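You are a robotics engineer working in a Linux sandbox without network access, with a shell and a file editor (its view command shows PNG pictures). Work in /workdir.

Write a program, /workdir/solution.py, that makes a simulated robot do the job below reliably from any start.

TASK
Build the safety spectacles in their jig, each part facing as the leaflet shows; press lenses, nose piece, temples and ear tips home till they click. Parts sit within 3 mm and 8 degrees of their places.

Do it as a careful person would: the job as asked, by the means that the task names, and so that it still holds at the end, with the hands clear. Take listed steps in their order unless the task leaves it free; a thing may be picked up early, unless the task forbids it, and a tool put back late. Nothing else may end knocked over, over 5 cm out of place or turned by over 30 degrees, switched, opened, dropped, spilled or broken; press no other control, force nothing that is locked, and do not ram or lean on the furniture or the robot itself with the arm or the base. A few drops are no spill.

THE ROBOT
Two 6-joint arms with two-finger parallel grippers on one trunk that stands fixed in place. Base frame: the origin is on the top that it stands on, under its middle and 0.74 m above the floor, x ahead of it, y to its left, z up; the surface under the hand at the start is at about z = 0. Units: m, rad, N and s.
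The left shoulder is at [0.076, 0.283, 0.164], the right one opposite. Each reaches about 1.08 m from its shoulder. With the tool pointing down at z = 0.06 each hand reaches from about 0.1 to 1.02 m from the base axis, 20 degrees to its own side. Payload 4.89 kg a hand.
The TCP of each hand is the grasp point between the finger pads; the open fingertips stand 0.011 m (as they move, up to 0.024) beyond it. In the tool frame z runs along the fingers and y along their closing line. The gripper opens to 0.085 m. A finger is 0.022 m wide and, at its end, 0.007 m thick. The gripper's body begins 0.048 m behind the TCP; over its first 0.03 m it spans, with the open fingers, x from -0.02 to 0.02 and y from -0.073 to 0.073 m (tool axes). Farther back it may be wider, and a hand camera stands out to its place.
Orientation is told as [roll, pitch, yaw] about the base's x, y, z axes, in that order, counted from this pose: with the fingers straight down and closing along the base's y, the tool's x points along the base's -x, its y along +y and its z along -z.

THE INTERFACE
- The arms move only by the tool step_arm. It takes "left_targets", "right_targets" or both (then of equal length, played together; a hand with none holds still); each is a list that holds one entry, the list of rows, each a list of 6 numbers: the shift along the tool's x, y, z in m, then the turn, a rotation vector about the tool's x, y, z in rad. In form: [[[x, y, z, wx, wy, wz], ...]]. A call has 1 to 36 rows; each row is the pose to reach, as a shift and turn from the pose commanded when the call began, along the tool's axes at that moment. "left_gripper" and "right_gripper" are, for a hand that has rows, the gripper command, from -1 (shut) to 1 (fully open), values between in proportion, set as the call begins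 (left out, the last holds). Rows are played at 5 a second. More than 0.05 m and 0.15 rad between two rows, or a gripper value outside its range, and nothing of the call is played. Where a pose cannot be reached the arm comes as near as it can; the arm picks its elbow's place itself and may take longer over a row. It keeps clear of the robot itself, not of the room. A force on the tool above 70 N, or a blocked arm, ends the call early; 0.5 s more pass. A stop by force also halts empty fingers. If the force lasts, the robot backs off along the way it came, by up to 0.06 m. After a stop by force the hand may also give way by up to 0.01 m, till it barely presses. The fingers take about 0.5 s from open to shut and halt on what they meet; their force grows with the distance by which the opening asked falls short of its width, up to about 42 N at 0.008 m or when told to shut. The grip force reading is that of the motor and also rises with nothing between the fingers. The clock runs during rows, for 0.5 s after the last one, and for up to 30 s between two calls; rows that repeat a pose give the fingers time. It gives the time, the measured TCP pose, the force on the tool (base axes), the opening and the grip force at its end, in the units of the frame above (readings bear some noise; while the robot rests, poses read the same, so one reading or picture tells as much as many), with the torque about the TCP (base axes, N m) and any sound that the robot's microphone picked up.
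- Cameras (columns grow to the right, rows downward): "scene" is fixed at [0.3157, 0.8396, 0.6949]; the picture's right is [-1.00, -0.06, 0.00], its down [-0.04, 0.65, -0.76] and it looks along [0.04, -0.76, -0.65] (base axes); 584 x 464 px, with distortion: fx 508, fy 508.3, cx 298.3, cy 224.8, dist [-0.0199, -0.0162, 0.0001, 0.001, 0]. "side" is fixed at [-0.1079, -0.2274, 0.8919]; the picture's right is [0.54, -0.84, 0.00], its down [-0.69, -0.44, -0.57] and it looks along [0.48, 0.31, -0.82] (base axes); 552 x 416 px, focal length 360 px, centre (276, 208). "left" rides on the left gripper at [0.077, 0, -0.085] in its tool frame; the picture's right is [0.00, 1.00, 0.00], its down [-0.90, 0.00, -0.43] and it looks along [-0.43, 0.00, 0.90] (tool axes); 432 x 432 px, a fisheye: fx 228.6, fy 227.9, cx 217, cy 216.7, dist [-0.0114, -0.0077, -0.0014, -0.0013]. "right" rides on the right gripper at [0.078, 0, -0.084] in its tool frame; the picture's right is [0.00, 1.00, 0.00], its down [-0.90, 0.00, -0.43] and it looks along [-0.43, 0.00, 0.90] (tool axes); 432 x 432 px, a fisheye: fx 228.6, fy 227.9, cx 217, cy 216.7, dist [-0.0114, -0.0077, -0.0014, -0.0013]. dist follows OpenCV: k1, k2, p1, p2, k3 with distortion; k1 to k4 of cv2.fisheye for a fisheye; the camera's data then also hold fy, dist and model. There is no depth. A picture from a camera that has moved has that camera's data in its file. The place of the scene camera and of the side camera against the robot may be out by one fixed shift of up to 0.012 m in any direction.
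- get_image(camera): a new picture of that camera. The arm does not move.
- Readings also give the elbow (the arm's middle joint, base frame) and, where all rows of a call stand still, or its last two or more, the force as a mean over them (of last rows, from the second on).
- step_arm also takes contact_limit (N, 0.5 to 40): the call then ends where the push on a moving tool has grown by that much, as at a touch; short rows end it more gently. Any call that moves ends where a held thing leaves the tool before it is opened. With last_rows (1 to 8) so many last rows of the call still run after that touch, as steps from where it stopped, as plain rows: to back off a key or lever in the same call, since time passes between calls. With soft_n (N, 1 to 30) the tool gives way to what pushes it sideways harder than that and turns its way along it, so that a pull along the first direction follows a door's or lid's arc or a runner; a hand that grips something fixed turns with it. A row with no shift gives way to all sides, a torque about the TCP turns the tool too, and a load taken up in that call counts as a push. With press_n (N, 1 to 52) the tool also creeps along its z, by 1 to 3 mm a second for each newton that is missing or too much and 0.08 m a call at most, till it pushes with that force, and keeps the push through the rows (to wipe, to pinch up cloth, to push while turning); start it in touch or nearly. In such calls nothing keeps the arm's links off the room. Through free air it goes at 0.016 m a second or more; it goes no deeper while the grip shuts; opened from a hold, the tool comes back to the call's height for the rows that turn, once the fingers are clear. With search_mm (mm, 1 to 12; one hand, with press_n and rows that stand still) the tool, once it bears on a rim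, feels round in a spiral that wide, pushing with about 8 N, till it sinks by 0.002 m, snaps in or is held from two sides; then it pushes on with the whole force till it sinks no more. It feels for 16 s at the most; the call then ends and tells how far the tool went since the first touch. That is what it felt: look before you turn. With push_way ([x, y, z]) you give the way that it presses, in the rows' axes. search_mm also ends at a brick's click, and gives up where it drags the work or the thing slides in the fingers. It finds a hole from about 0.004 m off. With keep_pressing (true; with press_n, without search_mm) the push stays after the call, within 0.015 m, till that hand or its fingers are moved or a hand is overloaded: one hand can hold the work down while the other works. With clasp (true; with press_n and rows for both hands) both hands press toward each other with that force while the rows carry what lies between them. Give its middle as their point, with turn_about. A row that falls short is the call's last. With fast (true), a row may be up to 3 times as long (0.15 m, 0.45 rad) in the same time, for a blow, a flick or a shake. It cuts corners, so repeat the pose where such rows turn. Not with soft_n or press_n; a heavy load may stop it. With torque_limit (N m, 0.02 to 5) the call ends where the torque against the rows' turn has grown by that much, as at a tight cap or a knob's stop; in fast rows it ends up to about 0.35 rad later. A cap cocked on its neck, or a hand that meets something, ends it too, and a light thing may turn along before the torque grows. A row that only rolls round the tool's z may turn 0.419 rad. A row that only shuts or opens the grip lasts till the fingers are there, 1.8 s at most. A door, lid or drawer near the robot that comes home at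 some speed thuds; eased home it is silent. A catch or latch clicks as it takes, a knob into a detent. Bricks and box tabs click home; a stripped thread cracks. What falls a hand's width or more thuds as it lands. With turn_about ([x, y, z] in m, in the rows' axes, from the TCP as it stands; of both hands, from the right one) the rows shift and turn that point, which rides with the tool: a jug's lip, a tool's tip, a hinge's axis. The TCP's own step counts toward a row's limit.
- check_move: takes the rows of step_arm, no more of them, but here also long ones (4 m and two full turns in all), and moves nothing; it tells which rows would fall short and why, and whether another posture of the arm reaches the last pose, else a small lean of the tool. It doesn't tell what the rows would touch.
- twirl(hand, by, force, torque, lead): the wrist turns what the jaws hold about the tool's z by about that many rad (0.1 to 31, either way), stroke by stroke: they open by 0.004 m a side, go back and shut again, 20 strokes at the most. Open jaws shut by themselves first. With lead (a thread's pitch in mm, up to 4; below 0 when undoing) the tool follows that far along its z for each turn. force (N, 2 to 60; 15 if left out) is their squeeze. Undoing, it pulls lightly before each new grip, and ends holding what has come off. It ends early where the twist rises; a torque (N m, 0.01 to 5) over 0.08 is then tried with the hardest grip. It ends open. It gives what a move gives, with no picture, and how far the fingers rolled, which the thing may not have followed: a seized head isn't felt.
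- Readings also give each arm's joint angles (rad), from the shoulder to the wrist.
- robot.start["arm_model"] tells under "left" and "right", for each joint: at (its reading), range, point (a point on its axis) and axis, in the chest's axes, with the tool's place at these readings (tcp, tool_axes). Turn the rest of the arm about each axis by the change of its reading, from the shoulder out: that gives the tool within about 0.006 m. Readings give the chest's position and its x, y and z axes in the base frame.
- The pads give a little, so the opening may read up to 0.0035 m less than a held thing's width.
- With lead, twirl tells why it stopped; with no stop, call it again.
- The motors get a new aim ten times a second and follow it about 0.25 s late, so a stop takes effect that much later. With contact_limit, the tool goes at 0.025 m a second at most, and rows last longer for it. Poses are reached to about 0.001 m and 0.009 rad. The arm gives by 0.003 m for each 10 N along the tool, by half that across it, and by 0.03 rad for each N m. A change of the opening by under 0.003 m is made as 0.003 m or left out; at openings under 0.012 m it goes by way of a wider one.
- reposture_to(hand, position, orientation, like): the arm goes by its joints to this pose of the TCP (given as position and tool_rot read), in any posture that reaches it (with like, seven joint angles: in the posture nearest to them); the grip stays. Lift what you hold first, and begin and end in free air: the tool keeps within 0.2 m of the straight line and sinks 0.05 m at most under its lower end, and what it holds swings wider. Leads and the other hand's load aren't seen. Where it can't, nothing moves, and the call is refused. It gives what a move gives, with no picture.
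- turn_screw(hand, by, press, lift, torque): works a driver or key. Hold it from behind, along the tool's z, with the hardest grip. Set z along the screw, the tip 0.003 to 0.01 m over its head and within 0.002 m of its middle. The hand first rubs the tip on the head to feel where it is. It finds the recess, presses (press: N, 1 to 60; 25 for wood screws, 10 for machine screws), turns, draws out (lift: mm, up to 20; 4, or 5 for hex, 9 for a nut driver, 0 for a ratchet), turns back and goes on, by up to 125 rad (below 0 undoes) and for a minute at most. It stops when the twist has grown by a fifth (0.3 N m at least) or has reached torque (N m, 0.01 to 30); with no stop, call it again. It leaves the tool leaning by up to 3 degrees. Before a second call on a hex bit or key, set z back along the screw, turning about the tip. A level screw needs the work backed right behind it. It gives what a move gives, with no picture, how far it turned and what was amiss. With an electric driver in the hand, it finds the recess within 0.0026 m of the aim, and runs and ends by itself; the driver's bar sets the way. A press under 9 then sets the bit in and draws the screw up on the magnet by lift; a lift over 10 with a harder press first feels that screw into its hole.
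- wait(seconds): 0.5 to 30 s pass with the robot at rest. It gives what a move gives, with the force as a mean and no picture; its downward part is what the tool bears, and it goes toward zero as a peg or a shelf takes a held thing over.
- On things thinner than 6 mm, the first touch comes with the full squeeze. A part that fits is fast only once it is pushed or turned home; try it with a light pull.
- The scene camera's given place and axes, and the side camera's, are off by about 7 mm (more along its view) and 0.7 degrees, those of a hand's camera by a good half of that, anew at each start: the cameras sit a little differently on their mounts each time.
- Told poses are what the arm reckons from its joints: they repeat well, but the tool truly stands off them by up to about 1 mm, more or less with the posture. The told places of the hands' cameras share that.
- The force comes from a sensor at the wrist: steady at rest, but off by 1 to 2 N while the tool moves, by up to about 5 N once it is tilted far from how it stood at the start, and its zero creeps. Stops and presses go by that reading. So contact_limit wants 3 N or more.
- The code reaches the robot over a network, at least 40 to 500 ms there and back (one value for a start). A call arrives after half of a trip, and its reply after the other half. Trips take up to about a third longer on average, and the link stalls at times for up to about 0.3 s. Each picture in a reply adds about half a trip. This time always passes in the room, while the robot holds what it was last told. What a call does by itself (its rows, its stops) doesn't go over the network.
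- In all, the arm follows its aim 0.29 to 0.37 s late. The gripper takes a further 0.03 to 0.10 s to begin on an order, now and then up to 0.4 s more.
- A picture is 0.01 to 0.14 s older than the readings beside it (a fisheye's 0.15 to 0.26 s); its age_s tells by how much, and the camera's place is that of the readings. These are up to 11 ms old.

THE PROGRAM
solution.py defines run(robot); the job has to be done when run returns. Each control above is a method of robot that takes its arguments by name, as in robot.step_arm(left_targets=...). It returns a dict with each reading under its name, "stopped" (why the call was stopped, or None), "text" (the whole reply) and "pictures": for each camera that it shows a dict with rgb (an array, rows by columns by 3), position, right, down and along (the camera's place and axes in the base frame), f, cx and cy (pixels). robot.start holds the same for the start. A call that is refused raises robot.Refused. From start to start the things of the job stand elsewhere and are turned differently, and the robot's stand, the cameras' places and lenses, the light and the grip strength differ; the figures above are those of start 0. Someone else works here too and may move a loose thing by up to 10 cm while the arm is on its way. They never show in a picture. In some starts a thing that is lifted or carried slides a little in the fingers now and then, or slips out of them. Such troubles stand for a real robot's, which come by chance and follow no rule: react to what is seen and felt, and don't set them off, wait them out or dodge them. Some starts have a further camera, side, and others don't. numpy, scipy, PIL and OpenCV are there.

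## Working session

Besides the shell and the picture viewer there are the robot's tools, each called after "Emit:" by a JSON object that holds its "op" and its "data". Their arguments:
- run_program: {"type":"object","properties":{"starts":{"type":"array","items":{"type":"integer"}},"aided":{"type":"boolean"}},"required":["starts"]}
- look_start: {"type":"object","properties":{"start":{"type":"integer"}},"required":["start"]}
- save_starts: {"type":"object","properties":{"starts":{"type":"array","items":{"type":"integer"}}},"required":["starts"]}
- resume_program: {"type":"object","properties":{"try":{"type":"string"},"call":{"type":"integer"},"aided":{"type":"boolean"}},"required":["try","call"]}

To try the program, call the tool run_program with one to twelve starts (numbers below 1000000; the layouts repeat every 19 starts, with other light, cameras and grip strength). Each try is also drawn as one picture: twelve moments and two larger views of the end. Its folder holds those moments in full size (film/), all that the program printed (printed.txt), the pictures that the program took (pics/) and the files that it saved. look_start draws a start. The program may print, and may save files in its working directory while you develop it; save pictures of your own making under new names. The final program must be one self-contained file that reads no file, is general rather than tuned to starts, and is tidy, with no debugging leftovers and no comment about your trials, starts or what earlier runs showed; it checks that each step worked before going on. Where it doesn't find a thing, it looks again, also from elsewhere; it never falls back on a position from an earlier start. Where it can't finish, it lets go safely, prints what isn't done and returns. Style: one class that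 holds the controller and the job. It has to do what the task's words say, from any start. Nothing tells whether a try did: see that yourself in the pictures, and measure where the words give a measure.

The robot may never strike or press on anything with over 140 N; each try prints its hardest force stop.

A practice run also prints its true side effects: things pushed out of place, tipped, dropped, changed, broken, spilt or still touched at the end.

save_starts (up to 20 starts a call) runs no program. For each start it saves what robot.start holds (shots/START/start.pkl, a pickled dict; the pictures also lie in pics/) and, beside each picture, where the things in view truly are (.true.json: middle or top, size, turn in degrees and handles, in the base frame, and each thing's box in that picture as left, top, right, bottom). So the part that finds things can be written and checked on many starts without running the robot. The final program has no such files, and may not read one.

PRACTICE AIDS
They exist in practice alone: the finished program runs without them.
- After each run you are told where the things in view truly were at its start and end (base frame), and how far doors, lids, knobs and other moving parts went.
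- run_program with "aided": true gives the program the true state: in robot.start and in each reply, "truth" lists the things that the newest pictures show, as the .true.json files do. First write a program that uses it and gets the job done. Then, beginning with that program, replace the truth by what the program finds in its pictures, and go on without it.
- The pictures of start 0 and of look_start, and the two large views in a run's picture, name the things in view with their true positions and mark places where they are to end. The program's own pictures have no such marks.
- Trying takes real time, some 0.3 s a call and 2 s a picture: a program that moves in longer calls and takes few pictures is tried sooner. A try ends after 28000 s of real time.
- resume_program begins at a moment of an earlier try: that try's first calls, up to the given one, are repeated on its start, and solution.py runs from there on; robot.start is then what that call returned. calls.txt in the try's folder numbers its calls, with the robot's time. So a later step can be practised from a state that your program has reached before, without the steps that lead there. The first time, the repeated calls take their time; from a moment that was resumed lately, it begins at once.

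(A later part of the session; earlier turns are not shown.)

```bash
cd /workdir; cat src/30_vision.py
```

```text
# ---------------------------------------------------------------- pictures

def ramp(value, zero, one):
    return np.clip((value - zero) / (one - zero), 0, 1).astype(np.float32)


def colour_maps(rgb):
    """How well each pixel fits each colour of the job, with the green mat as the reference."""
    red, green, blue = np.log(cv2.GaussianBlur(rgb, (0, 0), 0.5) + 4).transpose(2, 0, 1)
    mat = (green - red > 0.4) & (green - blue > 0.05) & (green > 3.5)
    level = np.median(green)
    if mat.sum() > 2000:
        level = np.median(green[mat])
        red = red - np.clip(np.median((red - green)[mat]) + 0.68, -0.08, 0.08)
        blue = blue - np.clip(np.median((blue - green)[mat]) + 0.18, -0.08, 0.08)
    redder, greener = red - green - 0.45 * (green - blue), green - (red + blue) / 2
    maps = {"blue": ramp(blue - np.maximum(red, green), 0.12, 0.32),
            "orange": ramp(red - green, 0.15, 0.38) * ramp(redder, -0.15, 0.0),
            "amber": ramp(green - blue, 0.4, 0.8) * ramp(red - green, -0.15, 0.0) * ramp(redder, 0.1, -0.05),
            "solid": np.maximum(ramp(greener, 0.33, 0.2), ramp(red - green, -0.4, -0.25)),
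            "cool": cv2.medianBlur(cv2.GaussianBlur(1.3 * blue - 0.3 * red - green, (0, 0), 0.6), 3),
            "dark": 0.55 * ramp(green - level, -0.3, -0.55) * ramp(greener, 0.2, 0.1),
            "green": cv2.GaussianBlur(greener, (0, 0), 0.6), "light": green - level}
    maps["deep amber"] = maps["amber"] * ramp(green - blue, 0.6, 1.6)
    maps["striped"] = np.minimum(maps["blue"] + maps["orange"], 1)
    return maps


def pixels(view, points):
    """Where points, given in a hand camera's own axes, show in its fisheye picture."""
    radius = np.hypot(points[..., 0], points[..., 1]) + 1e-12
    angle = np.arctan2(radius, points[..., 2])
    a2, k = np.minimum(angle * angle, 1.7), view.dist
    bent = angle * (1 + a2 * (k[0] + a2 * (k[1] + a2 * (k[2] + a2 * k[3]))))
    return points[..., :2] * (bent / radius)[..., None] * view.focal + view.centre


def sample(image, uv):
    """The image's values at the pixels uv; zero outside it."""
    flat = uv.reshape(-1, 2).astype(np.float32)
    grid = np.concatenate([flat, np.zeros((256 - len(flat) % 256, 2), np.float32)])
    values = cv2.remap(image, grid.reshape(-1, 256, 2), None, cv2.INTER_LINEAR)
    return values.reshape(len(grid), -1)[:len(flat)].reshape(uv.shape[:-1] + image.shape[2:])


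def outline(view, shape, T, spacing=2.0):
    """Points on the outline of a shape whose pose in the camera's axes is T.

    Gives for each point the two corners it lies between, its share of the way, and the outward
    direction in the picture.
    """
    corners = apply(T, np.concatenate(shape))
    sight = corners.mean(0) / norm(corners.mean(0))
    right = np.cross([0.0, 1.0, 0.0], sight)
    right /= norm(right)
    depth = np.maximum(corners @ sight, 0.35 * norm(corners, axis=1))
    fine = 2.0
    flat = corners @ np.array([right, np.cross(sight, right)]).T / depth[:, None]
    flat = ((flat - flat.min(0)) * view.focal[0] * fine + 8).astype(np.float32)
    filled = np.zeros(flat.max(0).astype(int)[::-1] + 9, np.uint8)
    first, second, count = [], [], 0
    for piece in shape:
        hull = cv2.convexHull(flat[count:count + len(piece)], returnPoints=False)[:, 0] + count
        cv2.fillConvexPoly(filled, (flat[hull] * 16).astype(np.int32), 1, shift=4)
        first.append(hull)
        second.append(np.roll(hull, -1))
        count += len(piece)
    first, second = np.concatenate(first), np.concatenate(second)
    sides = flat[second] - flat[first]
    lengths = norm(sides, axis=1) + 1e-9
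    ends = np.cumsum(lengths)
    at = np.arange(0.5 * spacing * fine, ends[-1] - 1e-3, spacing * fine)
    side = np.searchsorted(ends, at)
    share = (1 - (ends[side] - at) / lengths[side])[:, None]
    first, second = first[side], second[side]
    outward = sides[side][:, ::-1] * [1, -1] / lengths[side, None]
    beyond = np.rint(flat[first] + share * sides[side] + 1.5 * fine * outward).astype(int)
    free = filled[beyond[:, 1], beyond[:, 0]] == 0
    first, second, share = first[free], second[free], share[free]
    way = corners[second] - corners[first]
    points = corners[first] + share * way
    tangent = pixels(view, points + 1e-3 * way) - pixels(view, points)
    return first, second, share, tangent[:, ::-1] * [1, -1] / (norm(tangent, axis=1)[:, None] + 1e-15)


def find_edges(view, likeness, uv, outward, reach):
    """How far along outward from uv a coloured area ends, in pixels, and how clearly (0 to 1)."""
    steps = np.arange(-reach - 3, reach + 3.01, 0.5)
    line = uv[:, None] + steps[None, :, None] * outward[:, None]
    total = np.cumsum(sample(likeness, line), axis=1)
    middle = np.arange(6, len(steps) - 6)
    drop = (total[:, middle - 1] - total[:, middle - 6] - total[:, middle + 5] + total[:, middle]) / 5
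    best = np.argmax(drop * (1 - 0.4 * (steps[middle] / reach) ** 2), axis=1)
    offset, clear = steps[middle][best], drop[np.arange(len(uv)), best]
    near = np.arange(-2.25, 2.3, 0.5)
    for _ in range(2):
        line = uv[:, None] + (offset[:, None] + near)[..., None] * outward[:, None]
        colour = sample(view.rgb, line)
        inner, outer = colour[:, :2].mean(1), colour[:, -2:].mean(1)
        contrast = ((inner - outer) ** 2).sum(1)
        cover = ((colour - outer[:, None]) * (inner - outer)[:, None]).sum(2) / (contrast[:, None] + 1e-6)
        offset = offset + np.clip(0.5 * cover[:, 1:-1].sum(1) - 2.0, -1, 1) * contrast / (contrast + 60)
    seen = sample(view.open, line).min(1) > 0.99
    return offset, np.clip(2.5 * clear - 0.4, 0, 1) * contrast / (contrast + 100) * seen, seen


def hidden(eye, points, boxes):
    """Which of the points have one of the boxes between them and the eye."""
    behind = np.zeros(len(points), bool)
    if not boxes or not len(points):
        return behind
    poses, half, extent = packed(boxes)
    low, high = np.minimum(points.min(0), eye), np.maximum(points.max(0), eye)
    near = ((poses[:, :3, 3] + extent > low) & (poses[:, :3, 3] - extent < high)).all(1)
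    way = (points - eye).T.astype(np.float32)
    short = 1 - 0.002 / norm(way, axis=0)
    for T, size in zip(poses[near], half[near]):
        start, pace = (eye - T[:3, 3]) @ T[:3, :3], 1 / (T[:3, :3].T.astype(np.float32) @ way + 1e-9)
        middle, span = -start.astype(np.float32)[:, None] * pace, size.astype(np.float32)[:, None] * np.abs(pace)
        enter, leave = (middle - span).max(0), (middle + span).min(0)
        behind |= (enter < leave) & (leave > 0) & (enter < short)
    return behind


def freedom(T, spread, about=None):
    """The ways in which the pose T may be off, a column each.

    The spread is three mm and three degrees, along and round the axes of the pose about.
    """
    about = pose(T[:3, 3]) if about is None else about
    axes = about[:3, :3]
    ways = np.block([[axes, np.cross(axes.T, T[:3, 3] - about[:3, 3]).T], [np.zeros((3, 3)), axes]])
    return ways * np.concatenate([np.array(spread[:3]) * MM, np.radians(spread[3:])])


def edge_terms(view, camera, shape, colour, T, boxes, reach):
    """For each visible point of an outline: how it moves with the thing and with the camera,
    how far off the edge in the picture is, and how clear that edge is."""
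    local = inverse(camera) @ T
    facing = local[:3, 2] @ local[:3, 3] / norm(local[:3, 3])
    if colour == "amber" and abs(facing) > 0.75:
        # Seen at a glancing angle, the wall of a lens is pale: only its nearer face shows.
        shape, colour = [np.split(shape[0], 2)[int(facing < 0)] * (0.983, 0.976, 1)], "deep amber"
    corners = np.concatenate(shape)
    first, second, share, outward = outline(view, shape, local)
    points = apply(local, corners[first] + share * (corners[second] - corners[first]))
    uv, placed = pixels(view, points), apply(camera, points)
    # In the hand's shadow, a thin blue rod is only dark.
    likeness = np.maximum(view.maps[colour], view.maps["dark"]) if colour == "striped" else view.maps[colour]
    offset, weight, seen = find_edges(view, likeness, uv, outward, reach)
    seen &= ~hidden(camera[:3, 3], placed, boxes)
    slope = np.column_stack([((pixels(view, points + step) - uv) * outward).sum(1) / 1e-5
                             for step in 1e-5 * np.eye(3)])
    outer = slope @ camera[:3, :3].T
    return np.column_stack([outer, np.cross(placed - T[:3, 3], outer), -slope, -np.cross(points, slope),
                            offset, weight])[seen]


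def fit(shape, colour, T, views, ways, boxes=(), reaches=(6, 4, 2, 2), mount_spread=0.0):
    """Moves a shape in the given ways till its outline lies on the colour's edges in all views.

    With mount_spread, the camera's seat on the hand is found as well. The support is the share of
    the visible outline that has an edge under it, and count the number of its points.
    """
    start, moved = T, np.zeros(12)
    ways = np.block([[ways, np.zeros((6, 6))], [np.zeros((6, 6)), np.eye(6) * mount_spread]])
    for reach in reaches:
        mount = twist((ways @ moved)[6:])
        terms = np.concatenate([edge_terms(view, view.camera @ mount, shape, colour, T, boxes, reach)
                                for view in views])
        slopes, offset, clear = terms[:, :12] @ ways, terms[:, 12], terms[:, 13]
        step = np.zeros(12)
        for scale in (0.6, 0.4, 0.25, 0.25, 0.25):
            weight = clear / (1 + ((slopes @ step - offset) / (scale * reach)) ** 2)
            normal = slopes.T @ (slopes * weight[:, None]) + np.eye(12)
            step = np.linalg.solve(normal, slopes.T @ (weight * offset) - moved)
        moved = moved + step
        T = nudge(start, (ways @ moved)[:6])
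    support = (np.minimum(2 * clear, 1) * ramp(np.abs(slopes @ step - offset), 1.5, 0.5)).sum()
    return SimpleNamespace(pose=T, mount=twist((ways @ moved)[6:]), count=len(terms),
                           support=support / max(len(terms), 12))


def project(view, points):
    return pixels(view, apply(inverse(view.camera), points))


def sight_lines(view, uv):
    """The directions, in the camera's own axes, in which the pixels uv look."""
    flat = (uv - view.centre) / view.focal
    bent = norm(flat, axis=-1, keepdims=True) + 1e-12
    angle, k = bent, view.dist
    for _ in range(3):
        angle = bent / (1 + sum(k[n] * angle ** (2 * n + 2) for n in range(4)))
    return np.concatenate([flat / bent * np.sin(angle), np.cos(angle)], axis=-1)


def silhouette(view, shape, T):
    """The pixels that a shape covers."""
    image = np.zeros(view.open.shape, np.uint8)
    local = inverse(view.camera) @ T
    for piece in shape:
        points = apply(local, piece)
        if np.ptp(piece, axis=0).max() > 0.08:
            points = np.linspace(points[:, None], points[None], 9).reshape(-1, 3)
            points = points[points[:, 2] > 0.3 * norm(points, axis=1)]
            if len(points) < 3:
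                continue
        cv2.fillConvexPoly(image, cv2.convexHull(np.rint(pixels(view, points) * 16).astype(np.int32)), 1, shift=4)
    return image


def lattice(low, high, step):
    return np.stack(np.meshgrid(*(np.arange(a, b + 1e-9, step) for a, b in zip(low, high)), indexing="ij"), -1)


def votes(views, colour, points, boxes=(), radius=0.0005):
    """The mean fit of a colour within a radius of points, over the views that show them, and their number."""
    total = 0
    for view in views:
        width = 1 + int(np.ceil(2 * radius * view.focal[0] / view.camera[2, 3]))
        image = cv2.dilate(view.maps[colour] * view.open, np.ones((width, width), np.uint8))
        vote = sample(np.dstack([image * view.open, view.open]), project(view, points))
        total = total + (vote * ~hidden(view.camera[:3, 3], points, boxes)[:, None] if boxes else vote)
    return total[..., 0] / (total[..., 1] + 1e-6), total[..., 1]


def match_flat(views, colour, height, patches, yaws, taken=()):
    """The best place on the table for a pattern of (x0, x1, y0, y1 in mm, weight) patches."""
    step = 0.003
    points = lattice((*TABLE[0], height), (*TABLE[1], height), step)[:, :, 0]
    share, count = votes(views, colour, points, radius=0)
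    field = ((2 * share - 1) * np.minimum(count, 1)).astype(np.float32)
    for T, half in taken:
        field[(np.abs(apply(inverse(T), points))[..., :2] < half[:2] + 0.004).all(-1)] = -0.3
    size = np.ceil(max(np.hypot(*np.abs(patch[:4]).reshape(2, 2).max(1)) for patch in patches) * MM / step) * step
    around = lattice((-size, -size, 0), (size, size, 0), step)[:, :, 0]
    best = (-np.inf, None)
    for yaw in yaws:
        x, y = np.moveaxis(apply(turn("z", -yaw), around)[..., :2] / MM, -1, 0)
        pattern = np.zeros(x.shape, np.float32)
        for x0, x1, y0, y1, weight in patches:
            pattern[(x0 <= x) & (x <= x1) & (y0 <= y) & (y <= y1)] = weight
        score = cv2.filter2D(field, -1, pattern / np.abs(pattern).sum(), borderType=cv2.BORDER_CONSTANT)
        if score.max() > best[0]:
            best = score.max(), pose(points.reshape(-1, 3)[score.argmax()] * [1, 1, 0]) @ turn("z", yaw)
    return best


def make_view(picture, balls):
    """A picture with its camera's data; balls fill the robot as it stood."""
    left, _, right = np.linalg.svd(np.array([picture[axis] for axis in ("right", "down", "along")], float).T)
    rgb = np.asarray(picture["rgb"], np.float32)
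    return SimpleNamespace(
        rgb=rgb, maps=colour_maps(rgb), balls=balls, told=pose(picture["position"], left @ right),
        focal=np.array([picture["f"], picture["fy"]]), centre=np.array([picture["cx"], picture["cy"]]),
        dist=np.array(picture["dist"]))


def seat_view(view, mount):
    """Gives a view its true place and marks the pixels that the robot leaves open."""
    view.camera = view.told @ mount
    mask = np.zeros(view.rgb.shape[:2], np.uint8)
    cv2.circle(mask, tuple(np.rint(view.centre).astype(int)), int(1.02 * view.focal[0]), 1, -1)
    centres = apply(inverse(view.camera), view.balls[:, :3])
    distance, radius = norm(centres, axis=1), view.balls[:, 3]
    shown = (distance > radius + 0.02) & (centres[:, 2] > 0.2 * distance)
    sizes = 1.1 * view.focal[0] * np.arcsin(radius[shown] / distance[shown]) + 1.5
    for (u, v), size in zip(16 * pixels(view, centres[shown]), 16 * sizes):
        cv2.circle(mask, (int(u), int(v)), int(size), 0, -1, shift=4)
    view.open = mask.astype(np.float32)
    return view


def in_jig(T):
    """The frame's pose T, laid level at the jig's height."""
    return shift(T[0, 3], T[1, 3], JIG_HEIGHT) @ turn("z", heading(T))


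def find_frame(views):
    rims = [(-71, 71, -21, 21, 1), (-55, -11, -14, 14, -0.5), (11, 55, -14, 14, -0.5), (-7, 7, -21, 1, -0.5),
            (-72, -62, -21, 0, -0.5), (62, 72, -21, 0, -0.5)]
    return in_jig(match_flat(views, "blue", 0.03, [(-80, 80, -30, 30, -0.3)] + rims, range(-180, 180, 6))[1])


def find_leaflet(views):
    edge = [(-240, 240, -18, 30, -1), (-210, 210, 0, 30, 1)]
    return match_flat(views, "solid", 0.0, edge, range(-130, -49, 3))[1] @ turn("x", -27)


def find_plate(views, taken):
    return match_flat(views, "solid", 0.011, [(-100, 100, -85, 85, -2), (-85, 85, -70, 70, 1)],
                      range(0, 180, 4), taken)


def cover(view, things, margin):
    """The pixels that things cover, and those up to margin pixels from them."""
    image = np.zeros(view.open.shape, np.uint8)
    for thing in things:
        image |= silhouette(view, SHAPES[thing.kind], thing.pose)
    return grown(image, margin)


def grown(image, margin):
    return cv2.dilate(image, np.ones((2 * margin + 1,) * 2, np.uint8))


def shade_view(view, plates):
    """Adds the colour of the smoked shields: cooler than whatever surface lies behind them, and not bright."""
    cool, green, light = (view.maps[name] for name in ("cool", "green", "light"))
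    behind = np.zeros(cool.shape, np.uint8)
    for plate in sorted(plates, key=lambda plate: -norm((plate.pose - view.camera)[:3, 3])):
        for piece, surface in zip(SHAPES[plate.kind], SURFACES[plate.kind]):
            behind[silhouette(view, [piece], plate.pose) > 0] = surface
    excess = np.ones_like(cool)
    for surface, (usual, slope) in enumerate(COOLNESS):
        over, own = cool - usual - slope * light, (behind == surface).astype(np.uint8)
        if (own * view.open).sum() > 1500:
            over -= np.clip(np.median(over[own * view.open > 0]), -0.03, 0.03)
        possible = grown(own, 2) | (green > 0.15) * (surface == 0)
        excess = np.where(possible, np.minimum(excess, over), excess)
    smoke = (ramp(excess - 0.3 * np.maximum(green - 0.25, 0), 0.025, 0.06) * ramp(light - excess, 0.45, 0.25)
             * ramp(grown(cool, 2), 0.5, 0.3))
    closed = cv2.morphologyEx(smoke, cv2.MORPH_CLOSE, cv2.getStructuringElement(cv2.MORPH_ELLIPSE, (21, 21)))
    view.maps["smoke"] = np.where((light > 0.3) & (green < 0.15) & (behind == 0), closed, smoke)


def without(view, colour, explained, blanked):
    """A copy of a view in which explained things have lost a colour and blanked ones don't count."""
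    copy = SimpleNamespace(**vars(view))
    copy.maps = view.maps | {colour: view.maps[colour] * (1 - cover(view, explained, 2))}
    copy.open = view.open * (1 - cover(view, blanked, 3))
    return copy


def within(points, boxes, margin):
    inside = np.zeros(len(points), bool)
    for T, half in boxes:
        inside |= (np.abs(apply(inverse(T), points)) < half + margin).all(1)
    return inside


def lumps(views, colour, low, high, step, boxes):
    """The groups of points in space that have a colour in the views and lie outside the boxes."""
    grid = lattice(low, np.add(high, step), step)
    points = grid.reshape(-1, 3)
    rough = votes(views, colour, grid[::3, ::3, ::3] + step, radius=2 * step)[0] > 0.3
    likely = np.flatnonzero(rough[np.ix_(*(np.arange(size) // 3 for size in grid.shape[:3]))])
    likely = likely[votes(views, colour, points[likely])[0] > 0.3]
    likely = likely[~within(points[likely], boxes, 0.002)]
    share, count = votes(views, colour, points[likely], boxes)
    filled = np.zeros(len(points), bool)
    filled[likely] = share * count > np.maximum(0.65 * count, min(1.4, 0.65 * len(views)))
    labels = ndimage.label(filled.reshape(grid.shape[:3]), np.ones((3, 3, 3)))[0].ravel()
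    sizes = np.bincount(labels, minlength=1)[1:]
    return [points[labels == label] for label in np.argsort(-sizes)[:80] + 1 if sizes[label - 1] * step ** 3 > 1.5e-7]


def patch(view, colour, lump, step, boxes):
    """The pixels of a colour that belong to a lump, and those near it in which it could be seen."""
    uv = np.rint(project(view, lump)).astype(int)
    uv = uv[((uv >= 0) & (uv < view.open.shape[::-1])).all(1)]
    near = np.zeros(view.open.shape, np.uint8)
    near[uv[:, 1], uv[:, 0]] = 1
    distance = norm(lump.mean(0) - view.camera[:3, 3])
    away = cv2.distanceTransform(1 - near, cv2.DIST_L2, 3) * distance / view.focal[0]
    shown = (away < 0.03) & (view.open > 0)
    lines = sight_lines(view, np.argwhere(shown)[:, ::-1]) @ view.camera[:3, :3].T
    stop = np.minimum(distance, (view.camera[2, 3] - np.percentile(lump[:, 2], 30)) / np.maximum(-lines[:, 2], 0.05))
    shown[shown] = ~hidden(view.camera[:3, 3], view.camera[:3, 3] + lines * stop[:, None], boxes)
    return view.maps[colour] * (away < 1.6 * step) * shown, shown


def grazing_planes(view, area, shown):
    """Planes through the camera that touch a patch of pixels from all sides, as (normal, offset)."""
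    labels = ndimage.label(area > 0.5)[0]
    sizes = np.bincount(labels[labels > 0], minlength=1)
    uv = np.argwhere((sizes > 0.15 * sizes.max())[labels])[:, ::-1]
    if len(uv) < 8:
        return np.zeros((0, 4))
    lines = sight_lines(view, uv) @ view.camera[:3, :3].T
    sight, *across = np.linalg.svd(lines.mean(0)[None])[2]
    sight = sight * np.sign(sight @ lines[0])
    angle = np.arange(20) * np.pi / 10
    sides = np.column_stack([np.cos(angle), np.sin(angle)]) @ across
    extent = lines @ sides.T / (lines @ sight)[:, None]
    normals = sides - (extent.max(0) + 0.3 / view.focal[0])[:, None] * sight
    u, v = uv[extent.argmax(0)].T
    normals = normals[cv2.erode(shown.astype(np.uint8), np.ones((5, 5), np.uint8))[v, u] > 0]
    return np.column_stack([normals, normals @ view.camera[:3, 3]])


def wedge_in(corners, planes, turns):
    """For each rotation, the place at which the corners touch the planes best, and the misfit."""
    normals = planes[:, :3]
    wanted = planes[:, 3] - np.concatenate([(normals @ some @ corners.T).max(2)
                                            for some in np.array_split(turns, len(turns) // 500 + 1)])
    solve = np.linalg.pinv(normals).T
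    places = wanted @ solve
    for _ in range(3):
        places += np.clip(wanted - places @ normals.T, -0.0015, 0.0015) @ solve
    return places, np.log1p(((wanted - places @ normals.T) / 0.0015) ** 2).mean(1)


def likely_poses(kind, planes):
    """Distinct poses in which a part fits between grazing planes: resting ones, then any."""
    corners = np.concatenate(SHAPES[kind])
    corners = corners[ConvexHull(corners).vertices]
    random = np.random.default_rng(0)
    resting = np.array([(turn("z", yaw) @ rest)[:3, :3] for rest in RESTS[kind] for yaw in range(0, 360, 5)])
    free = Rotation.random(3000, random_state=random).as_matrix()
    for spread in (0.1, 0.04):
        best = free[np.argsort(wedge_in(corners, planes, free)[1])[:150]]
        free = Rotation.from_rotvec(random.normal(0, spread, (1500, 3))).as_matrix() @ np.repeat(best, 10, 0)
    found = []
    for turns in (resting, free):
        places, misfit = wedge_in(corners, planes, turns)
        for _ in range(5):
            best = misfit.argmin()
            found.append(pose(places[best], turns[best]))
            misfit[np.einsum("nij,ij->n", turns, turns[best]) > 2.75] = np.inf
    return found


def overlap(shape, T, views, patches):
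    """The share that a shape's pixels and a lump's pixels have in common."""
    both = either = 1e-6
    for view, (area, shown) in zip(views, patches):
        covered = area[(silhouette(view, shape, T) > 0) & shown]
        scale = norm(T[:3, 3] - view.camera[:3, 3])
        both += scale * covered.sum()
        either += scale * (len(covered) + area.sum() - covered.sum())
    return both / either


def rest_angle(kind, T):
    """Degrees from the nearest of a part's resting poses, and that pose's index."""
    angles = np.degrees(np.arccos(np.clip([rest[2, :3] @ T[2, :3] for rest in RESTS[kind]], -1, 1)))
    return angles.min(), angles.argmin()


def centre(kind, T):
    corners = np.concatenate(SHAPES[kind])
    return apply(T, (corners.min(0) + corners.max(0)) / 2)


def distinct(kind, found):
    """Scored poses of a part, best first, without those that lie on a better one."""
    found = sorted(found, key=lambda one: -one[0])
    return [(score, T) for rank, (score, T) in enumerate(found)
            if all(norm(centre(kind, T) - centre(kind, better)) > 0.012 for _, better in found[:rank])]


def recognise(kind, lump, step, views, boxes, stands):
    """The pose of a part that explains a lump best, with a score from 0 to 1.

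    Stands are poses in which a fixture could be holding it, each with a bonus to its score.
    """
    shape, colour = SHAPES[kind], COLOURS[kind]
    patches = [patch(view, colour, lump, step, boxes) for view in views]
    planes = np.concatenate([grazing_planes(view, *one) for view, one in zip(views, patches)])
    if len(planes) < 16 or np.linalg.svd(planes[:, :3])[1][-1] < 0.3:
        return 0.0, None
    areas = np.array([area.sum() for area, _ in patches])
    best = [views[index] for index in np.argsort(-areas)[:8] if areas[index] > 8]

    def merit(T):
        sunk = ramp(-apply(T, np.concatenate(shape))[:, 2].min(), 0.003, 0.01)
        angle, rest = rest_angle(kind, T)
        return overlap(shape, T, views, patches) + (0.04 if rest else 0.08) * ramp(angle, 20, 5) - 0.3 * sunk

    guesses = [(T, (2, 2, 0.5, 0.5, 0.5, 1), bonus) for T, bonus in stands
               if norm(centre(kind, T) - lump.mean(0)) < 0.03]
    guesses += [(T, (3, 3, 3, 6, 6, 6), 0.0) for T in sorted(likely_poses(kind, planes), key=merit)[-4:]]
    results = []
    for T, spread, bonus in guesses:
        found = fit(shape, colour, T, best, freedom(T, spread, pose(centre(kind, T))), boxes, (4, 3, 2))
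        results.append((0.6 * merit(found.pose) + 0.4 * found.support + bonus, found.pose))
    return max(results, key=lambda result: result[0])


def find_sleeve(views, T, boxes):
    """A score and a pose for a shield on the temple at T, from the stretch in which the temple's blue is hidden."""
    heights = np.arange(0, 116) * MM
    axis = np.column_stack([0 * heights, np.interp(heights, (0.03, 0.088), (-0.001, 0.0025)), heights])
    share, count = votes(views, "blue", apply(T, axis), boxes)
    covered = np.where(count > 0.5, 1 - 2 * share, 0)
    scores = [covered[low + 2:low + 18].mean() - covered[low + 26:low + 36].mean() - 0.004 * low for low in range(80)]
    return max(scores) / 2, T @ shift(z=heights[np.argmax(scores)])


def creaminess(views, T):
    """How bright and warm the top of a plate at T is, against the mat."""
    points = apply(T, lattice((-0.07, -0.06, 0.012), (0.07, 0.06, 0.012), 0.01).reshape(-1, 3))
    return np.median(np.concatenate([
        sample(view.maps["light"] - 3 * view.maps["cool"], uv)[sample(view.open, uv) > 0.9]
        for view in views for uv in [project(view, points)]]))


def find_clutter(views):
    """Boxes round whatever is left standing on the mat in the views."""
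    grid = lattice((*TABLE[0], 0.008), (*TABLE[1], 0.2), 0.012)
    share, count = votes(views, "solid", grid, radius=0)
    filled = np.cumprod((share > 0.8) & (count > 1.5), axis=2).sum(2)
    boxes = []
    for i, j in itertools.product(range(0, filled.shape[0], 3), range(0, filled.shape[1], 3)):
        tile = filled[i:i + 3, j:j + 3]
        if (tile > 0).sum() > 1:
            cells = grid[i:i + 3, j:j + 3, 0][tile > 0]
            low, high = cells.min(0) - 0.008, cells.max(0) + (0.008, 0.008, 0.012 * tile.max())
            boxes.append((pose((low + high) / 2), (high - low) / 2))
    return boxes
```

```bash
cd /workdir/dev; cat lib.py wrap.py build.sh nt.sh resume.py; cat th.py hx.py
```

```text
import glob as _g
for _f in sorted(_g.glob('/workdir/src/*.py')): exec(compile(open(_f).read(),_f,'exec'))
from show import load
from mont import mont
from cam import View
def mkview(pic):
    R=np.array([pic['right'],pic['down'],pic['along']],float).T; u,_,vt=np.linalg.svd(R)
    op=np.zeros(pic['rgb'].shape[:2],np.float32); cv2.circle(op,(int(pic['cx']),int(pic['cy'])),int(pic['f']*1.02),1,-1)
    return SimpleNamespace(rgb=pic['rgb'].astype(np.float32),told=pose(pic['position'],u@vt),focal=np.array([pic['f'],pic['fy']]),centre=np.array([pic['cx'],pic['cy']]),dist=np.array(pic['dist']),open=op)
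def draw(view,shape,T,sc=4,pad=15,col=(0,255,255)):
    i,j,s,n=outline(view,shape,T); C=np.concatenate(shape); uv=pixels(view,apply(T,C[i]+s*(C[j]-C[i])))
    lo=np.clip(uv.min(0)-pad,0,9999).astype(int); hi=(uv.max(0)+pad).astype(int)
    im=cv2.resize(np.clip(view.rgb[lo[1]:hi[1],lo[0]:hi[0],::-1],0,255).astype(np.uint8),None,fx=sc,fy=sc,interpolation=cv2.INTER_CUBIC)
    for p in uv: cv2.circle(im,tuple(np.rint((p-lo+0.5)*sc-0.5).astype(int)),1,col,-1)
    return im
def shapefit(views,likes,build,x0,sig,reaches=(8,5,3,2,2,2)):
    """build(x)-> shape, list of camera-from-object poses"""
    x0=np.array(x0,float); x=x0.copy(); sig=np.array(sig,float)
    for reach in reaches:
        shape,Ts=build(x); C=np.concatenate(shape); obs=[]
        for v,l,T in zip(views,likes,Ts):
            i,j,s,n=outline(v,shape,T); uv=pixels(v,apply(T,C[i]+s*(C[j]-C[i]))); o,w,_=find_edges(v,l,uv,n,reach)
            obs.append((i,j,s,n,uv+o[:,None]*n,w))
        def res(x):
            shape,Ts=build(x); C=np.concatenate(shape)
            return np.concatenate([((pixels(v,apply(T,C[i]+s*(C[j]-C[i])))-t)*n).sum(1) for v,T,(i,j,s,n,t,w) in zip(views,Ts,obs)])
        W=np.concatenate([o[5] for o in obs]); r=res(x)
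        J=np.array([(res(x+e)-r)/0.01 for e in np.diag(sig*0.01)]).T; dz=np.zeros(len(x))
        for _ in range(5):
            w=W/(1+((r+J@dz)/(0.25*reach))**2)
            H=J.T@(J*w[:,None])+np.eye(len(x)); dz=-np.linalg.solve(H,J.T@(w*r)+(x-x0)/sig)
        x=x+dz*sig
    r=res(x); print('median px',np.median(np.abs(r[W>0.3])),'n',(W>0.3).sum(),'of',len(W))
    return x,np.sqrt(np.diag(np.linalg.inv(H)))*sig
import pickle,time,sys,re
ARM=eval(re.search(r'^ARM= (.*)$',open('/workdir/dev/base2.py').read(),re.M).group(1))
ARMS={h:arm_build(ARM[h],np.array([0,0,.164])) for h in HANDS}
TRUNKB=link_balls([(np.array([0,0,0.]),np.array([0,0,.04]),.05),(np.array([-.07,0,.085]),np.array([.045,0,.085]),.033),(np.array([0,0,.1]),np.array([-.13,0,.7]),.022)])
def oldview(l):
    b=[TRUNKB]
    for h in HANDS:
        b+=[link_balls(posture(ARMS[h],l['tool'][h]).links),carry(l['tool'][h],hand_balls(l['read'][h+'_width']))]
    v=make_view(l['pic'],np.concatenate(b)); v.hand=l['cam']; v.name=l['name']; return v
def alltruth(L):
    T={}
    for l in L:
        for t in l['truth'] or []: T[(t['name'],tuple(t.get('centre',())))]=t
    return [T[k] for k in sorted(T)]
def overlay(v,extra=None):
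    im=v.rgb[:,:,::-1].copy(); im[v.open<0.5]=im[v.open<0.5]*0.6+[100,0,100]; return np.clip(im,0,255).astype(np.uint8)
def P3(T): return np.round(T[:3,3]*1000,1).tolist(),round(heading(T),1),round(tilt(T),1)
def rlog(run):
    import glob
    L=pickle.load(open((glob.glob('/workdir/runs/%s/log.pkl'%run) or glob.glob('/workdir/runs/%s*/log.pkl'%run))[0],'rb')); last={}
    for e in L:
        if 'left_position' in e['read']: last=e['read']
        else: e['read']=dict(last,**e['read'])
    return L
_GR={}
def builder(e):
    """an offline builder in the state of a logged picture"""
    start=dict(e['read']); start['arm_model']=ARM; start['chest position']=[0.0001,0,.164]
    b=SpectacleBuilder(SimpleNamespace(start=start))
    b.things=[SimpleNamespace(**t) for t in e['things']]; b.mounts=dict(e['mounts']); b.clutter=e['clutter']
    b.frame=([t for t in b.things if t.kind=='frame']+[None])[0]
    b.jig=([t for t in b.things if t.kind=='jig']+[None])[0]; b.robot.check_move=lambda **k:{'text':''}
    if e.get('held') and 'index' in e['held']: b.held=SimpleNamespace(**e['held'],part=b.things[e['held']['index']])
    for h in HANDS: b.openings[h]=min(start[h+'_width'],WIDEST)
    return b
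def logview(e,b=None):
    b0=builder_light(e); p=dict(e['pic']); p['rgb']=cv2.imdecode(p['rgb'],1)
    v=make_view(p,b0); v.hand=e['kw']['camera']; v.n=e['n']
    if b: b.settle([v])
    else: seat_view(v,e['mounts'][v.hand])
    return v
def toolof(read,h): return pose(read[h+'_position'],Rotation.from_euler('xyz',read[h+'_tool_rot']).as_matrix())@DOWN
def builder_light(e):
    b=[TRUNK_BALLS]
    for h in HANDS:
        T=toolof(e['read'],h); hb=carry(T,hand_balls(e['read'][h+'_width'])); b+=[link_balls(posture(ARMS[h],T).links),hb[hb[:,3]>.005] if e.get('held') and e['held']['hand']==h else hb]
    return np.concatenate(b)
NM={'safety lens':'lens','safety frame temple':'temple','safety frame front':'frame','temple holder':'holder'}
def truepose(t):
    k=NM.get(t['name'],t['name']); T=turn('z',t['yaw'])
    if k=='nose piece' and t['tilt']==15: T=T@turn('x',15)
    T[:3,3]=np.array(t['centre'])-centre(k,T)+([0,0,.003] if k=='temple' else 0); return T
_rlog=rlog
def rlog(run):
    L=_rlog(run); return [dict(n=0,call='',kw={},read=L[0]['read']) for _ in range(L[0]['n']-1)]+L


# ======== development wrapper: logging only
import pickle, time, traceback
_NM={'safety lens':'lens','safety frame temple':'temple','safety frame front':'frame','temple holder':'holder'}
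_F=open('notes.txt','w')
def _say(*a): print(*a,file=_F,flush=True)
class _Spy:
    rel=None; seen={}
    def __init__(s,robot): s.r=robot; s.start=robot.start; s.log=[]; s.truth=[]; s.n=0; s.b=None; s.Refused=robot.Refused; s.t=0; s.events=[]
    def __getattr__(s,name):
        def call(**kw):
            was=kw
            if name=='step_arm': kw=_meddle(s,kw)
            r=getattr(s.r,name)(**kw)
            if kw is not was: r=dict(r,stopped='the held thing left the tool')
            s.n+=1; s.t=r.get('time',s.t)
            e=dict(n=s.n,call=name,kw=kw,read={k:v for k,v in r.items() if k not in('pictures','arm_model')})
            if name=='get_image':
                p=dict(r['pictures'][kw['camera']]); p['rgb']=cv2.imencode('.jpg',p['rgb'],[cv2.IMWRITE_JPEG_QUALITY,98,cv2.IMWRITE_JPEG_SAMPLING_FACTOR,cv2.IMWRITE_JPEG_SAMPLING_FACTOR_444])[1]; e['pic']=p; s.truth=r.get('truth') or []
                b=s.b; e['things']=[dict(vars(t)) for t in b.things]; e['mounts']=dict(b.mounts); e['clutter']=b.clutter; e['where']=[f.name for f in traceback.extract_stack()][-6:-1]
                e['held']=b.held and dict(kind=b.held.part.kind,tool=b.held.tool,hand=b.held.hand,width=b.held.width,index=[t is b.held.part for t in b.things].index(True))
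            elif name=='check_move':
                if 'every row' not in r['text']: _say('   ?',s.n,r['text'][:170])
            else:
                ex=[l[:140] for l in r['text'].split('\n') if not l.startswith(('head pan','left_','right_','chest','time','left joints','right joints')) and 'changed by as much' not in l and l!='heard: snap' and 'stops so far' not in l]
                if ex: _say('   !',s.n,ex)
                s.watch(r)
            s.log.append(e); return r
        return call
    def watch(s,r):
        b=s.b; tr=[x for x in r.get('truth') or [] if 'centre' in x]; mine=None
        if b.held:
            h=b.held.hand; T=pose(r[h+'_position'],Rotation.from_euler('xyz',r[h+'_tool_rot']).as_matrix())@DOWN
            P=T@inverse(b.held.tool); m=centre(b.held.part.kind,P)
            c=[x for x in tr if _NM.get(x['name'],x['name'])==b.held.part.kind]
            if c:
                mine=min(c,key=lambda x:norm(x['centre']-m)); rel=apply(inverse(T),mine['centre'])*1000
                if s.rel is not None and norm(rel-s.rel)>2: _say('   SLID',s.n,b.held.part.kind,np.round(rel-s.rel,1).tolist(),'y%d t%d'%((heading(P)-mine['yaw']+180)%360-180,tilt(P)-mine['tilt']),'w %.1f'%(r[h+'_width']*1000)); s.rel=rel; s.events.append('slid%d'%s.n)
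                if s.rel is None: s.rel=rel
        else: s.rel=None
        now={}
        for x in tr: now.setdefault(x['name'],[]).append(x['centre'])
            old=s.seen.get(k)
            if old and len(old)==len(v) and not(b.held and _NM.get(k,k)==b.held.part.kind):
                for c in v:
                    d=min(norm(np.subtract(c,o)) for o in old)
                    if d>0.0035: _say('   MOVED',s.n,k,'by %d to'%(d*1000),np.round(np.array(c)*1000).astype(int).tolist()); s.events.append('moved%d'%s.n)
        s.seen=now
_DROPS=[]
def _meddle(spy,kw):
    b=spy.b
    if not(b and b.held and b.held.part.kind in _DROPS and {'line_up','travel'}<={f.name for f in traceback.extract_stack()}): return kw
    _DROPS.remove(b.held.part.kind); h=b.held.hand; rows=kw[h+'_targets'][0]; n=1+int(len(rows)*np.random.default_rng(int(spy.t*100)).random())
    spy.r.step_arm(**{h+'_targets':[rows[:n]]}); spy.r.step_arm(**{h+'_targets':[[[0.]*6]*3],h+'_gripper':2*(b.held.width+.012)/WIDEST-1}); spy.n+=2
    spy.log+=[dict(spy.log[-1],n=spy.n-k) for k in (1,0)]; _say('   DROP TEST',spy.n)
    return {h+'_targets':[[[0.]*6]*3],h+'_gripper':-1}
def _err(spy,t):
    c=[x for x in spy.truth if _NM.get(x['name'],x['name'])==t.kind]
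    if not c or t.kind not in HOLDS: return ''
    m=centre(t.kind,t.pose)-t.pose[:3,2]*(.003 if t.kind=='temple' else 0); x=min(c,key=lambda x:norm(x['centre']-m))
    return 'err %s y%d t%d'%(np.round((m-x['centre'])*1000,1).tolist(),round((heading(t.pose)-x['yaw']+180)%360-180),round(tilt(t.pose)-x['tilt']))
def _note(self,tag,a=None,part=None,**more):
    spy=self.robot; o=' '.join('%s %.1f'%(k,v if k=='push' else v*1000) for k,v in more.items())
    if tag=='plan': o='%s %s lean %d/%d w %.1f open %.0f cost %.1f score %.2f %s %s'%(part.kind,a.hand,180-tilt(part.pose@a.tool),180-tilt(a.end@a.tool),a.width*1000,a.opening*1000,a.cost,part.score,'' if a.building else 'VIA TABLE',_err(spy,part))
    elif tag=='trouble': o='#### '+str(a)
    elif a is not None: o='sup %.2f n %d moved %s %s'%(a.support,a.count,np.round(between(part.pose,a.pose)*1000,1).tolist(),_err(spy,SimpleNamespace(kind=part.kind,pose=a.pose)))
    _say(' ' if tag!='plan' else '',spy.n,tag,o,'snap' if tag=='press' and self.snapped else '')
SpectacleBuilder.note=_note
_stock=SpectacleBuilder.take_stock
def _take(self,views):
    _stock(self,views); spy=self.robot; keep=spy.truth; spy.truth=[x for e in [e for e in spy.log if 'pic' in e][-8:] for x in e['read'].get('truth') or []][::-1]
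    _say(spy.n,'stock',' | '.join('%s %.2f %s'%(t.kind[:4],t.score,_err(spy,t)[4:] or np.round(t.pose[:2,3]*1000).tolist()) for t in self.things if t.seat is None and t.kind in HOLDS),'clutter',len(self.clutter)); spy.truth=keep
SpectacleBuilder.take_stock=_take
PATIENCE=5
def run(robot):
    spy=_Spy(robot); t0=time.time(); c0=time.process_time()
    try:
        spy.b=SpectacleBuilder(spy); spy.b.build()
    except Exception: print(traceback.format_exc()[-700:])
    pickle.dump(spy.log,open('log.pkl','wb'))
    print('END built %d calls %d sim %d real %d cpu %d'%(sum(t.seat is not None for t in spy.b.things),spy.n,spy.t,time.time()-t0,time.process_time()-c0),' '.join(spy.events[:6]))
#!/bin/bash
cd /workdir; cat src/*.py > solution.py; [ "$1" = final ] || cat dev/wrap.py >> solution.py; python -c "import ast;ast.parse(open('solution.py').read())"; wc -l solution.py
#!/bin/bash
# nt.sh RUN [from] [to]: short notes
awk -v a=${2:-0} -v b=${3:-99999} '{n=($1 ~ /^[0-9]+$/)?$1:$2; if(n+0>=a && n+0<=b) print}' /workdir/runs/$1/notes.txt | grep -v -E "\['head pan[^']*'\]| there | calib | slid | grip | frame sup 0.[3-9]| temple sup" | cut -c1-${W:-170}
"""resume.py RUN CALL [extra.py]: solution.py that goes on from that call of a logged try (hands empty)"""
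from lib import *
import base64,zlib,os
L=rlog(sys.argv[1]); n=int(sys.argv[2])
e=[x for x in L if 'pic' in x and x['n']>n]; e=e[0] if e else [x for x in L if 'pic' in x][-1]
st=dict(things=e['things'],mounts=e['mounts'],clutter=e['clutter'],arm=ARM)
os.system('/workdir/dev/build.sh')
s=open('/workdir/solution.py').read()
s=s.replace('troubles, known, stale = 0, False, False','troubles, known, stale = 0, True, True')
s+='''
import base64,zlib
_ST=pickle.loads(zlib.decompress(base64.b64decode(%r)))
_init=SpectacleBuilder.__init__
def _resumed(self,robot):
    robot.start=dict(robot.r.wait(seconds=0.5),arm_model=_ST['arm']); robot.n=%d+1; _init(self,robot)
    self.things=[SimpleNamespace(**t) for t in _ST['things']]; self.mounts=_ST['mounts']; self.clutter=_ST['clutter']
    self.frame,self.jig=self.all_of('frame')[0],self.all_of('jig')[0]
    self.openings={h:min(robot.start[h+'_width'],WIDEST) for h in HANDS}
SpectacleBuilder.__init__=_resumed
'''%(base64.b64encode(zlib.compress(pickle.dumps(st))).decode(),n)
if len(sys.argv)>3: s+=open(sys.argv[3]).read()
open('/workdir/solution.py','w').write(s)
print([(t['kind'],t['seat'] is not None) for t in e['things'] if t['kind'] in HOLDS])
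"""th.py kind: support of the 'there' check and the held fits in all logs"""
from lib import *
import glob,os
from multiprocessing import Pool
kind=sys.argv[1]
def one(run):
    o=[]
    for e in rlog(run):
        if 'pic' not in e or not e['read'].get('truth'): continue
        w=e['where'][-2]
        if w=='pick':
            b=builder(e); v=logview(e,b); tool=b.tool(v.hand)
            part=min([t for t in b.things if t.kind in HOLDS and t.seat is None],key=lambda p:norm((centre(p.kind,p.pose)-tool[:3,3])[:2]))
            if part.kind!=kind: continue
            s=[]
            for d in ((0,0),(.012,0),(0,.012),(.03,.03)):
                T=shift(*d)@part.pose
                s.append(fit(SHAPES[kind],COLOURS[kind],T,[v],freedom(T,(1.5,1.5,.5,1,1,2)),b.screens(part),(4,2)).support)
            o.append('%s:%d there %s'%(run,e['n'],np.round(s,2)))
        elif w=='line_up' and e['held']['kind']==kind:
            b=builder(e); v=logview(e,b); f=b.fit_held(v,(.5,.4))
            tr=min([t for t in e['read']['truth'] if NM.get(t['name'],t['name'])==kind],key=lambda t:norm(t['centre']-centre(kind,f.pose)))
            o.append('%s:%d held %.2f n %d %s'%(run,e['n'],f.support,f.count,np.round((centre(kind,f.pose)-tr['centre'])*1000,1)))
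    return o
if __name__=='__main__':
    runs=sys.argv[2:] or [os.path.basename(os.path.dirname(f)) for f in sorted(glob.glob('/workdir/runs/02[6-9]*/log.pkl'))]
    with Pool(2) as p: print('\n'.join(sum(p.map(one,runs,1),[])))
"""kinematic harness: hx.py layouts... (rN = random variant)"""
from lib import *
from truth import truth
import os
VERB=os.environ.get('V')
class Fake:
    Refused=KeyError
    def __init__(s):
        s.T={'left':hand_pose((.6,.35,.35)),'right':hand_pose((.55,-.14,.35))}; s.w={h:.085 for h in HANDS}; s.rows=0; s.calls=0
        s.start=dict(s.read(),arm_model=ARM); s.start['chest position']=[0,0,.164]
    def read(s):
        r=dict(stopped=None,text='')
        for h in HANDS: r[h+'_position']=s.T[h][:3,3]; r[h+'_tool_rot']=Rotation.from_matrix((s.T[h]@DOWN)[:3,:3]).as_euler('xyz'); r[h+'_width']=s.w[h]; r[h+'_contact_force']=[0,0,0]
        return r
    def step_arm(s,**k):
        h='left' if 'left_targets' in k else 'right'; rows=k[h+'_targets'][0]; s.T[h]=s.T[h]@twist(np.array(rows[-1])); s.rows+=len(rows); s.calls+=1
        s.w[h]=(k[h+'_gripper']+1)/2*WIDEST
        if s.w[h]<1e-6: s.w[h]=s.b.curw
        return s.read()
    def check_move(s,**k): s.calls+=1; return dict(text='')
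def layout(i):
    T=truth(i); g=lambda n:[t for t in T if t['name']==n]; out=[]
    f=g('safety frame front'); c=f[0]['centre'] if f else np.add(g('sealed poly bag box')[0]['centre'],[-.38,.52,0])
    F=shift(c[0],c[1],.026)@turn('z',-90); out+=[('frame',F),('jig',F@shift(z=-.026))]
    l=g('leaflet')[0]; out.append(('leaflet',pose([*l['centre'][:2],0])@turn('z',l['yaw'])@shift(y=-.095)@turn('x',-27)))
    for n,k,loc in (('safety lens','lens rest',(0,.031)),('safety frame temple','holder',(-.06,.002))):
        ts=g(n); m=np.mean([t['centre'] for t in ts],0); out.append((k,pose([*m[:2],0])@turn('z',ts[0]['yaw'])@shift(-loc[0],-loc[1])))
    for n in ('safety lens','safety frame temple','ear tip','nose piece','side shield'):
        for t in g(n):
            k=NM.get(n,n); P=truepose(t)
            if k=='side shield' and t['tilt']>45: P=turn('z',t['yaw'])@turn('y',90); P[:3,3]=np.array([*t['centre'][:2],.0046])-centre(k,P)
            if k=='nose piece': P=truepose(dict(t,tilt=15,centre=[*t['centre'][:2],.0062]))
            out.append((k,P))
    return out
def randomise(out,seed,kinds=('side shield','nose piece'),lying=0.15):
    rg=np.random.default_rng(seed); keep=[o for o in out if o[0] not in kinds]
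    for k,_ in [o for o in out if o[0] in kinds]:
        while True:
            rest=RESTS[k][rg.integers(1,len(RESTS[k]))] if (rg.random()<lying and (k!='nose piece' or lying>.5)) or k in('temple','ear tip') else RESTS[k][0]
            P=turn('z',rg.uniform(-180,180))@rest; p=np.array([rg.uniform(.1,.46),rg.uniform(-.35,.3),0]); P[:3,3]=(p-centre(k,P))*[1,1,0]; P=shift(z=-apply(P,skin(k))[:,2].min())@P
            pk=packed(TRUNK+[b for kk,T in keep for b in solids(T,BULK[kk])])
            if clearance(np.pad(apply(P,skin(k)),((0,0),(0,1))),pk)>.004 and min(norm((p-a.base)[:2]) for a in ARMS.values())>.14: keep.append((k,P)); break
    return keep
class B(SpectacleBuilder):
    curw=0.01
    def note(s,tag,a=None,part=None,**m):
        if tag=='plan': s.curw=a.width; s.out.append('%s%s%s%d/%d%s'%(part.kind[:4],':',a.hand[0],180-tilt(part.pose@a.tool),180-tilt(a.end@a.tool),'' if a.building else '(VIA)')+('^' if getattr(a,'short',0) else ''))
        if tag=='shove' and VERB: print('   shove',m)
        if tag=='trouble': s.out.append('####'+str(a)); s.bad+=1
        if VERB and tag in('plan','trouble'): print('   ',s.out[-1],part and P3(part.pose),'%.1f'%(time.time()-s.t0))
        if s.bad>1: raise StopIteration
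    def look(s,hand): s.pics+=1; return SimpleNamespace(camera=s.aims[hand]@pose(CAMERA),hand=hand)
    def get_bearings(s):
        s.overview()
        for k,T in s.lay: s.add(k,T)
        s.frame,s.jig=s.things[:2]; s.clutter=[]; s.clutter=s.backdrop() if hasattr(s,'backdrop') else []
        for h in HANDS[::-1]: s.park(OTHER[h]); s.look_round(h,s.frame,4,distance=.125)
    def take_stock(s,v): pass
    def search(s,kind,views,low,high,step,skipped=None):
        if len(views)<2: s.out.append('views%d'%len(views))
        return [(1.,skipped.pose)] if len(views)>1 else []
    def refine(s,*a): pass
    def shove(s,part):
        r=SpectacleBuilder.shove(s,part); s.out.append("SHOVE%d"%r); return r
    def fit_frame(s,v): return s.frame.pose
    def fit_held(s,*a,**k): return SimpleNamespace(pose=s.held.part.pose,support=1.,count=100)
    def press(s,*a,**k): s.snapped=True; return True
    def feel(s,hand,T,stride,force=4): s.play(hand,straight(s.aims[hand],T,stride)); return False
    def peck(s,goal,rim):
        h=CATCH[s.held.part.kind] if s.held.part.kind!='side shield' else .1
        s.play(s.held.hand,straight(s.aims[s.held.hand],shift(z=h)@goal)); yield h
    def set_down(s,T):
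        p=s.held; SpectacleBuilder.set_down(s,T); p.part.pose=T
def fit(shape,colour,T,*a,**k): return SimpleNamespace(pose=T,support=1.,count=100)
import lib; lib.fit=fit
def go(lay,name):
    r=Fake(); b=B(r); r.b=b; b.lay=lay; b.out=[]; b.bad=0; b.pics=0; b.t0=time.time()
    import io,contextlib
    try:
        with contextlib.redirect_stdout(sys.stdout if VERB else io.StringIO()): b.build()
    except StopIteration: pass
    n=len(b.all_of(*HOLDS,built=True))
    print(name,'OK ' if n==9 and not b.bad else 'BAD',n,'rows',r.rows,'calls',r.calls,'pics',b.pics,'cpu %.0f'%(time.time()-b.t0),' '.join(b.out),flush=True); return b
if __name__=='__main__':
    for a in sys.argv[1:]:
        if a[0]=='r': go(randomise(layout(int(a[1:])%19),int(a[1:])),a)
        elif a[0]=='d': n=int(a[1:]); go(randomise(layout(n%19),n,('lens','nose piece','temple','ear tip')[n%4:][:1],1.),a)
        else: go(layout(int(a)),a)
```

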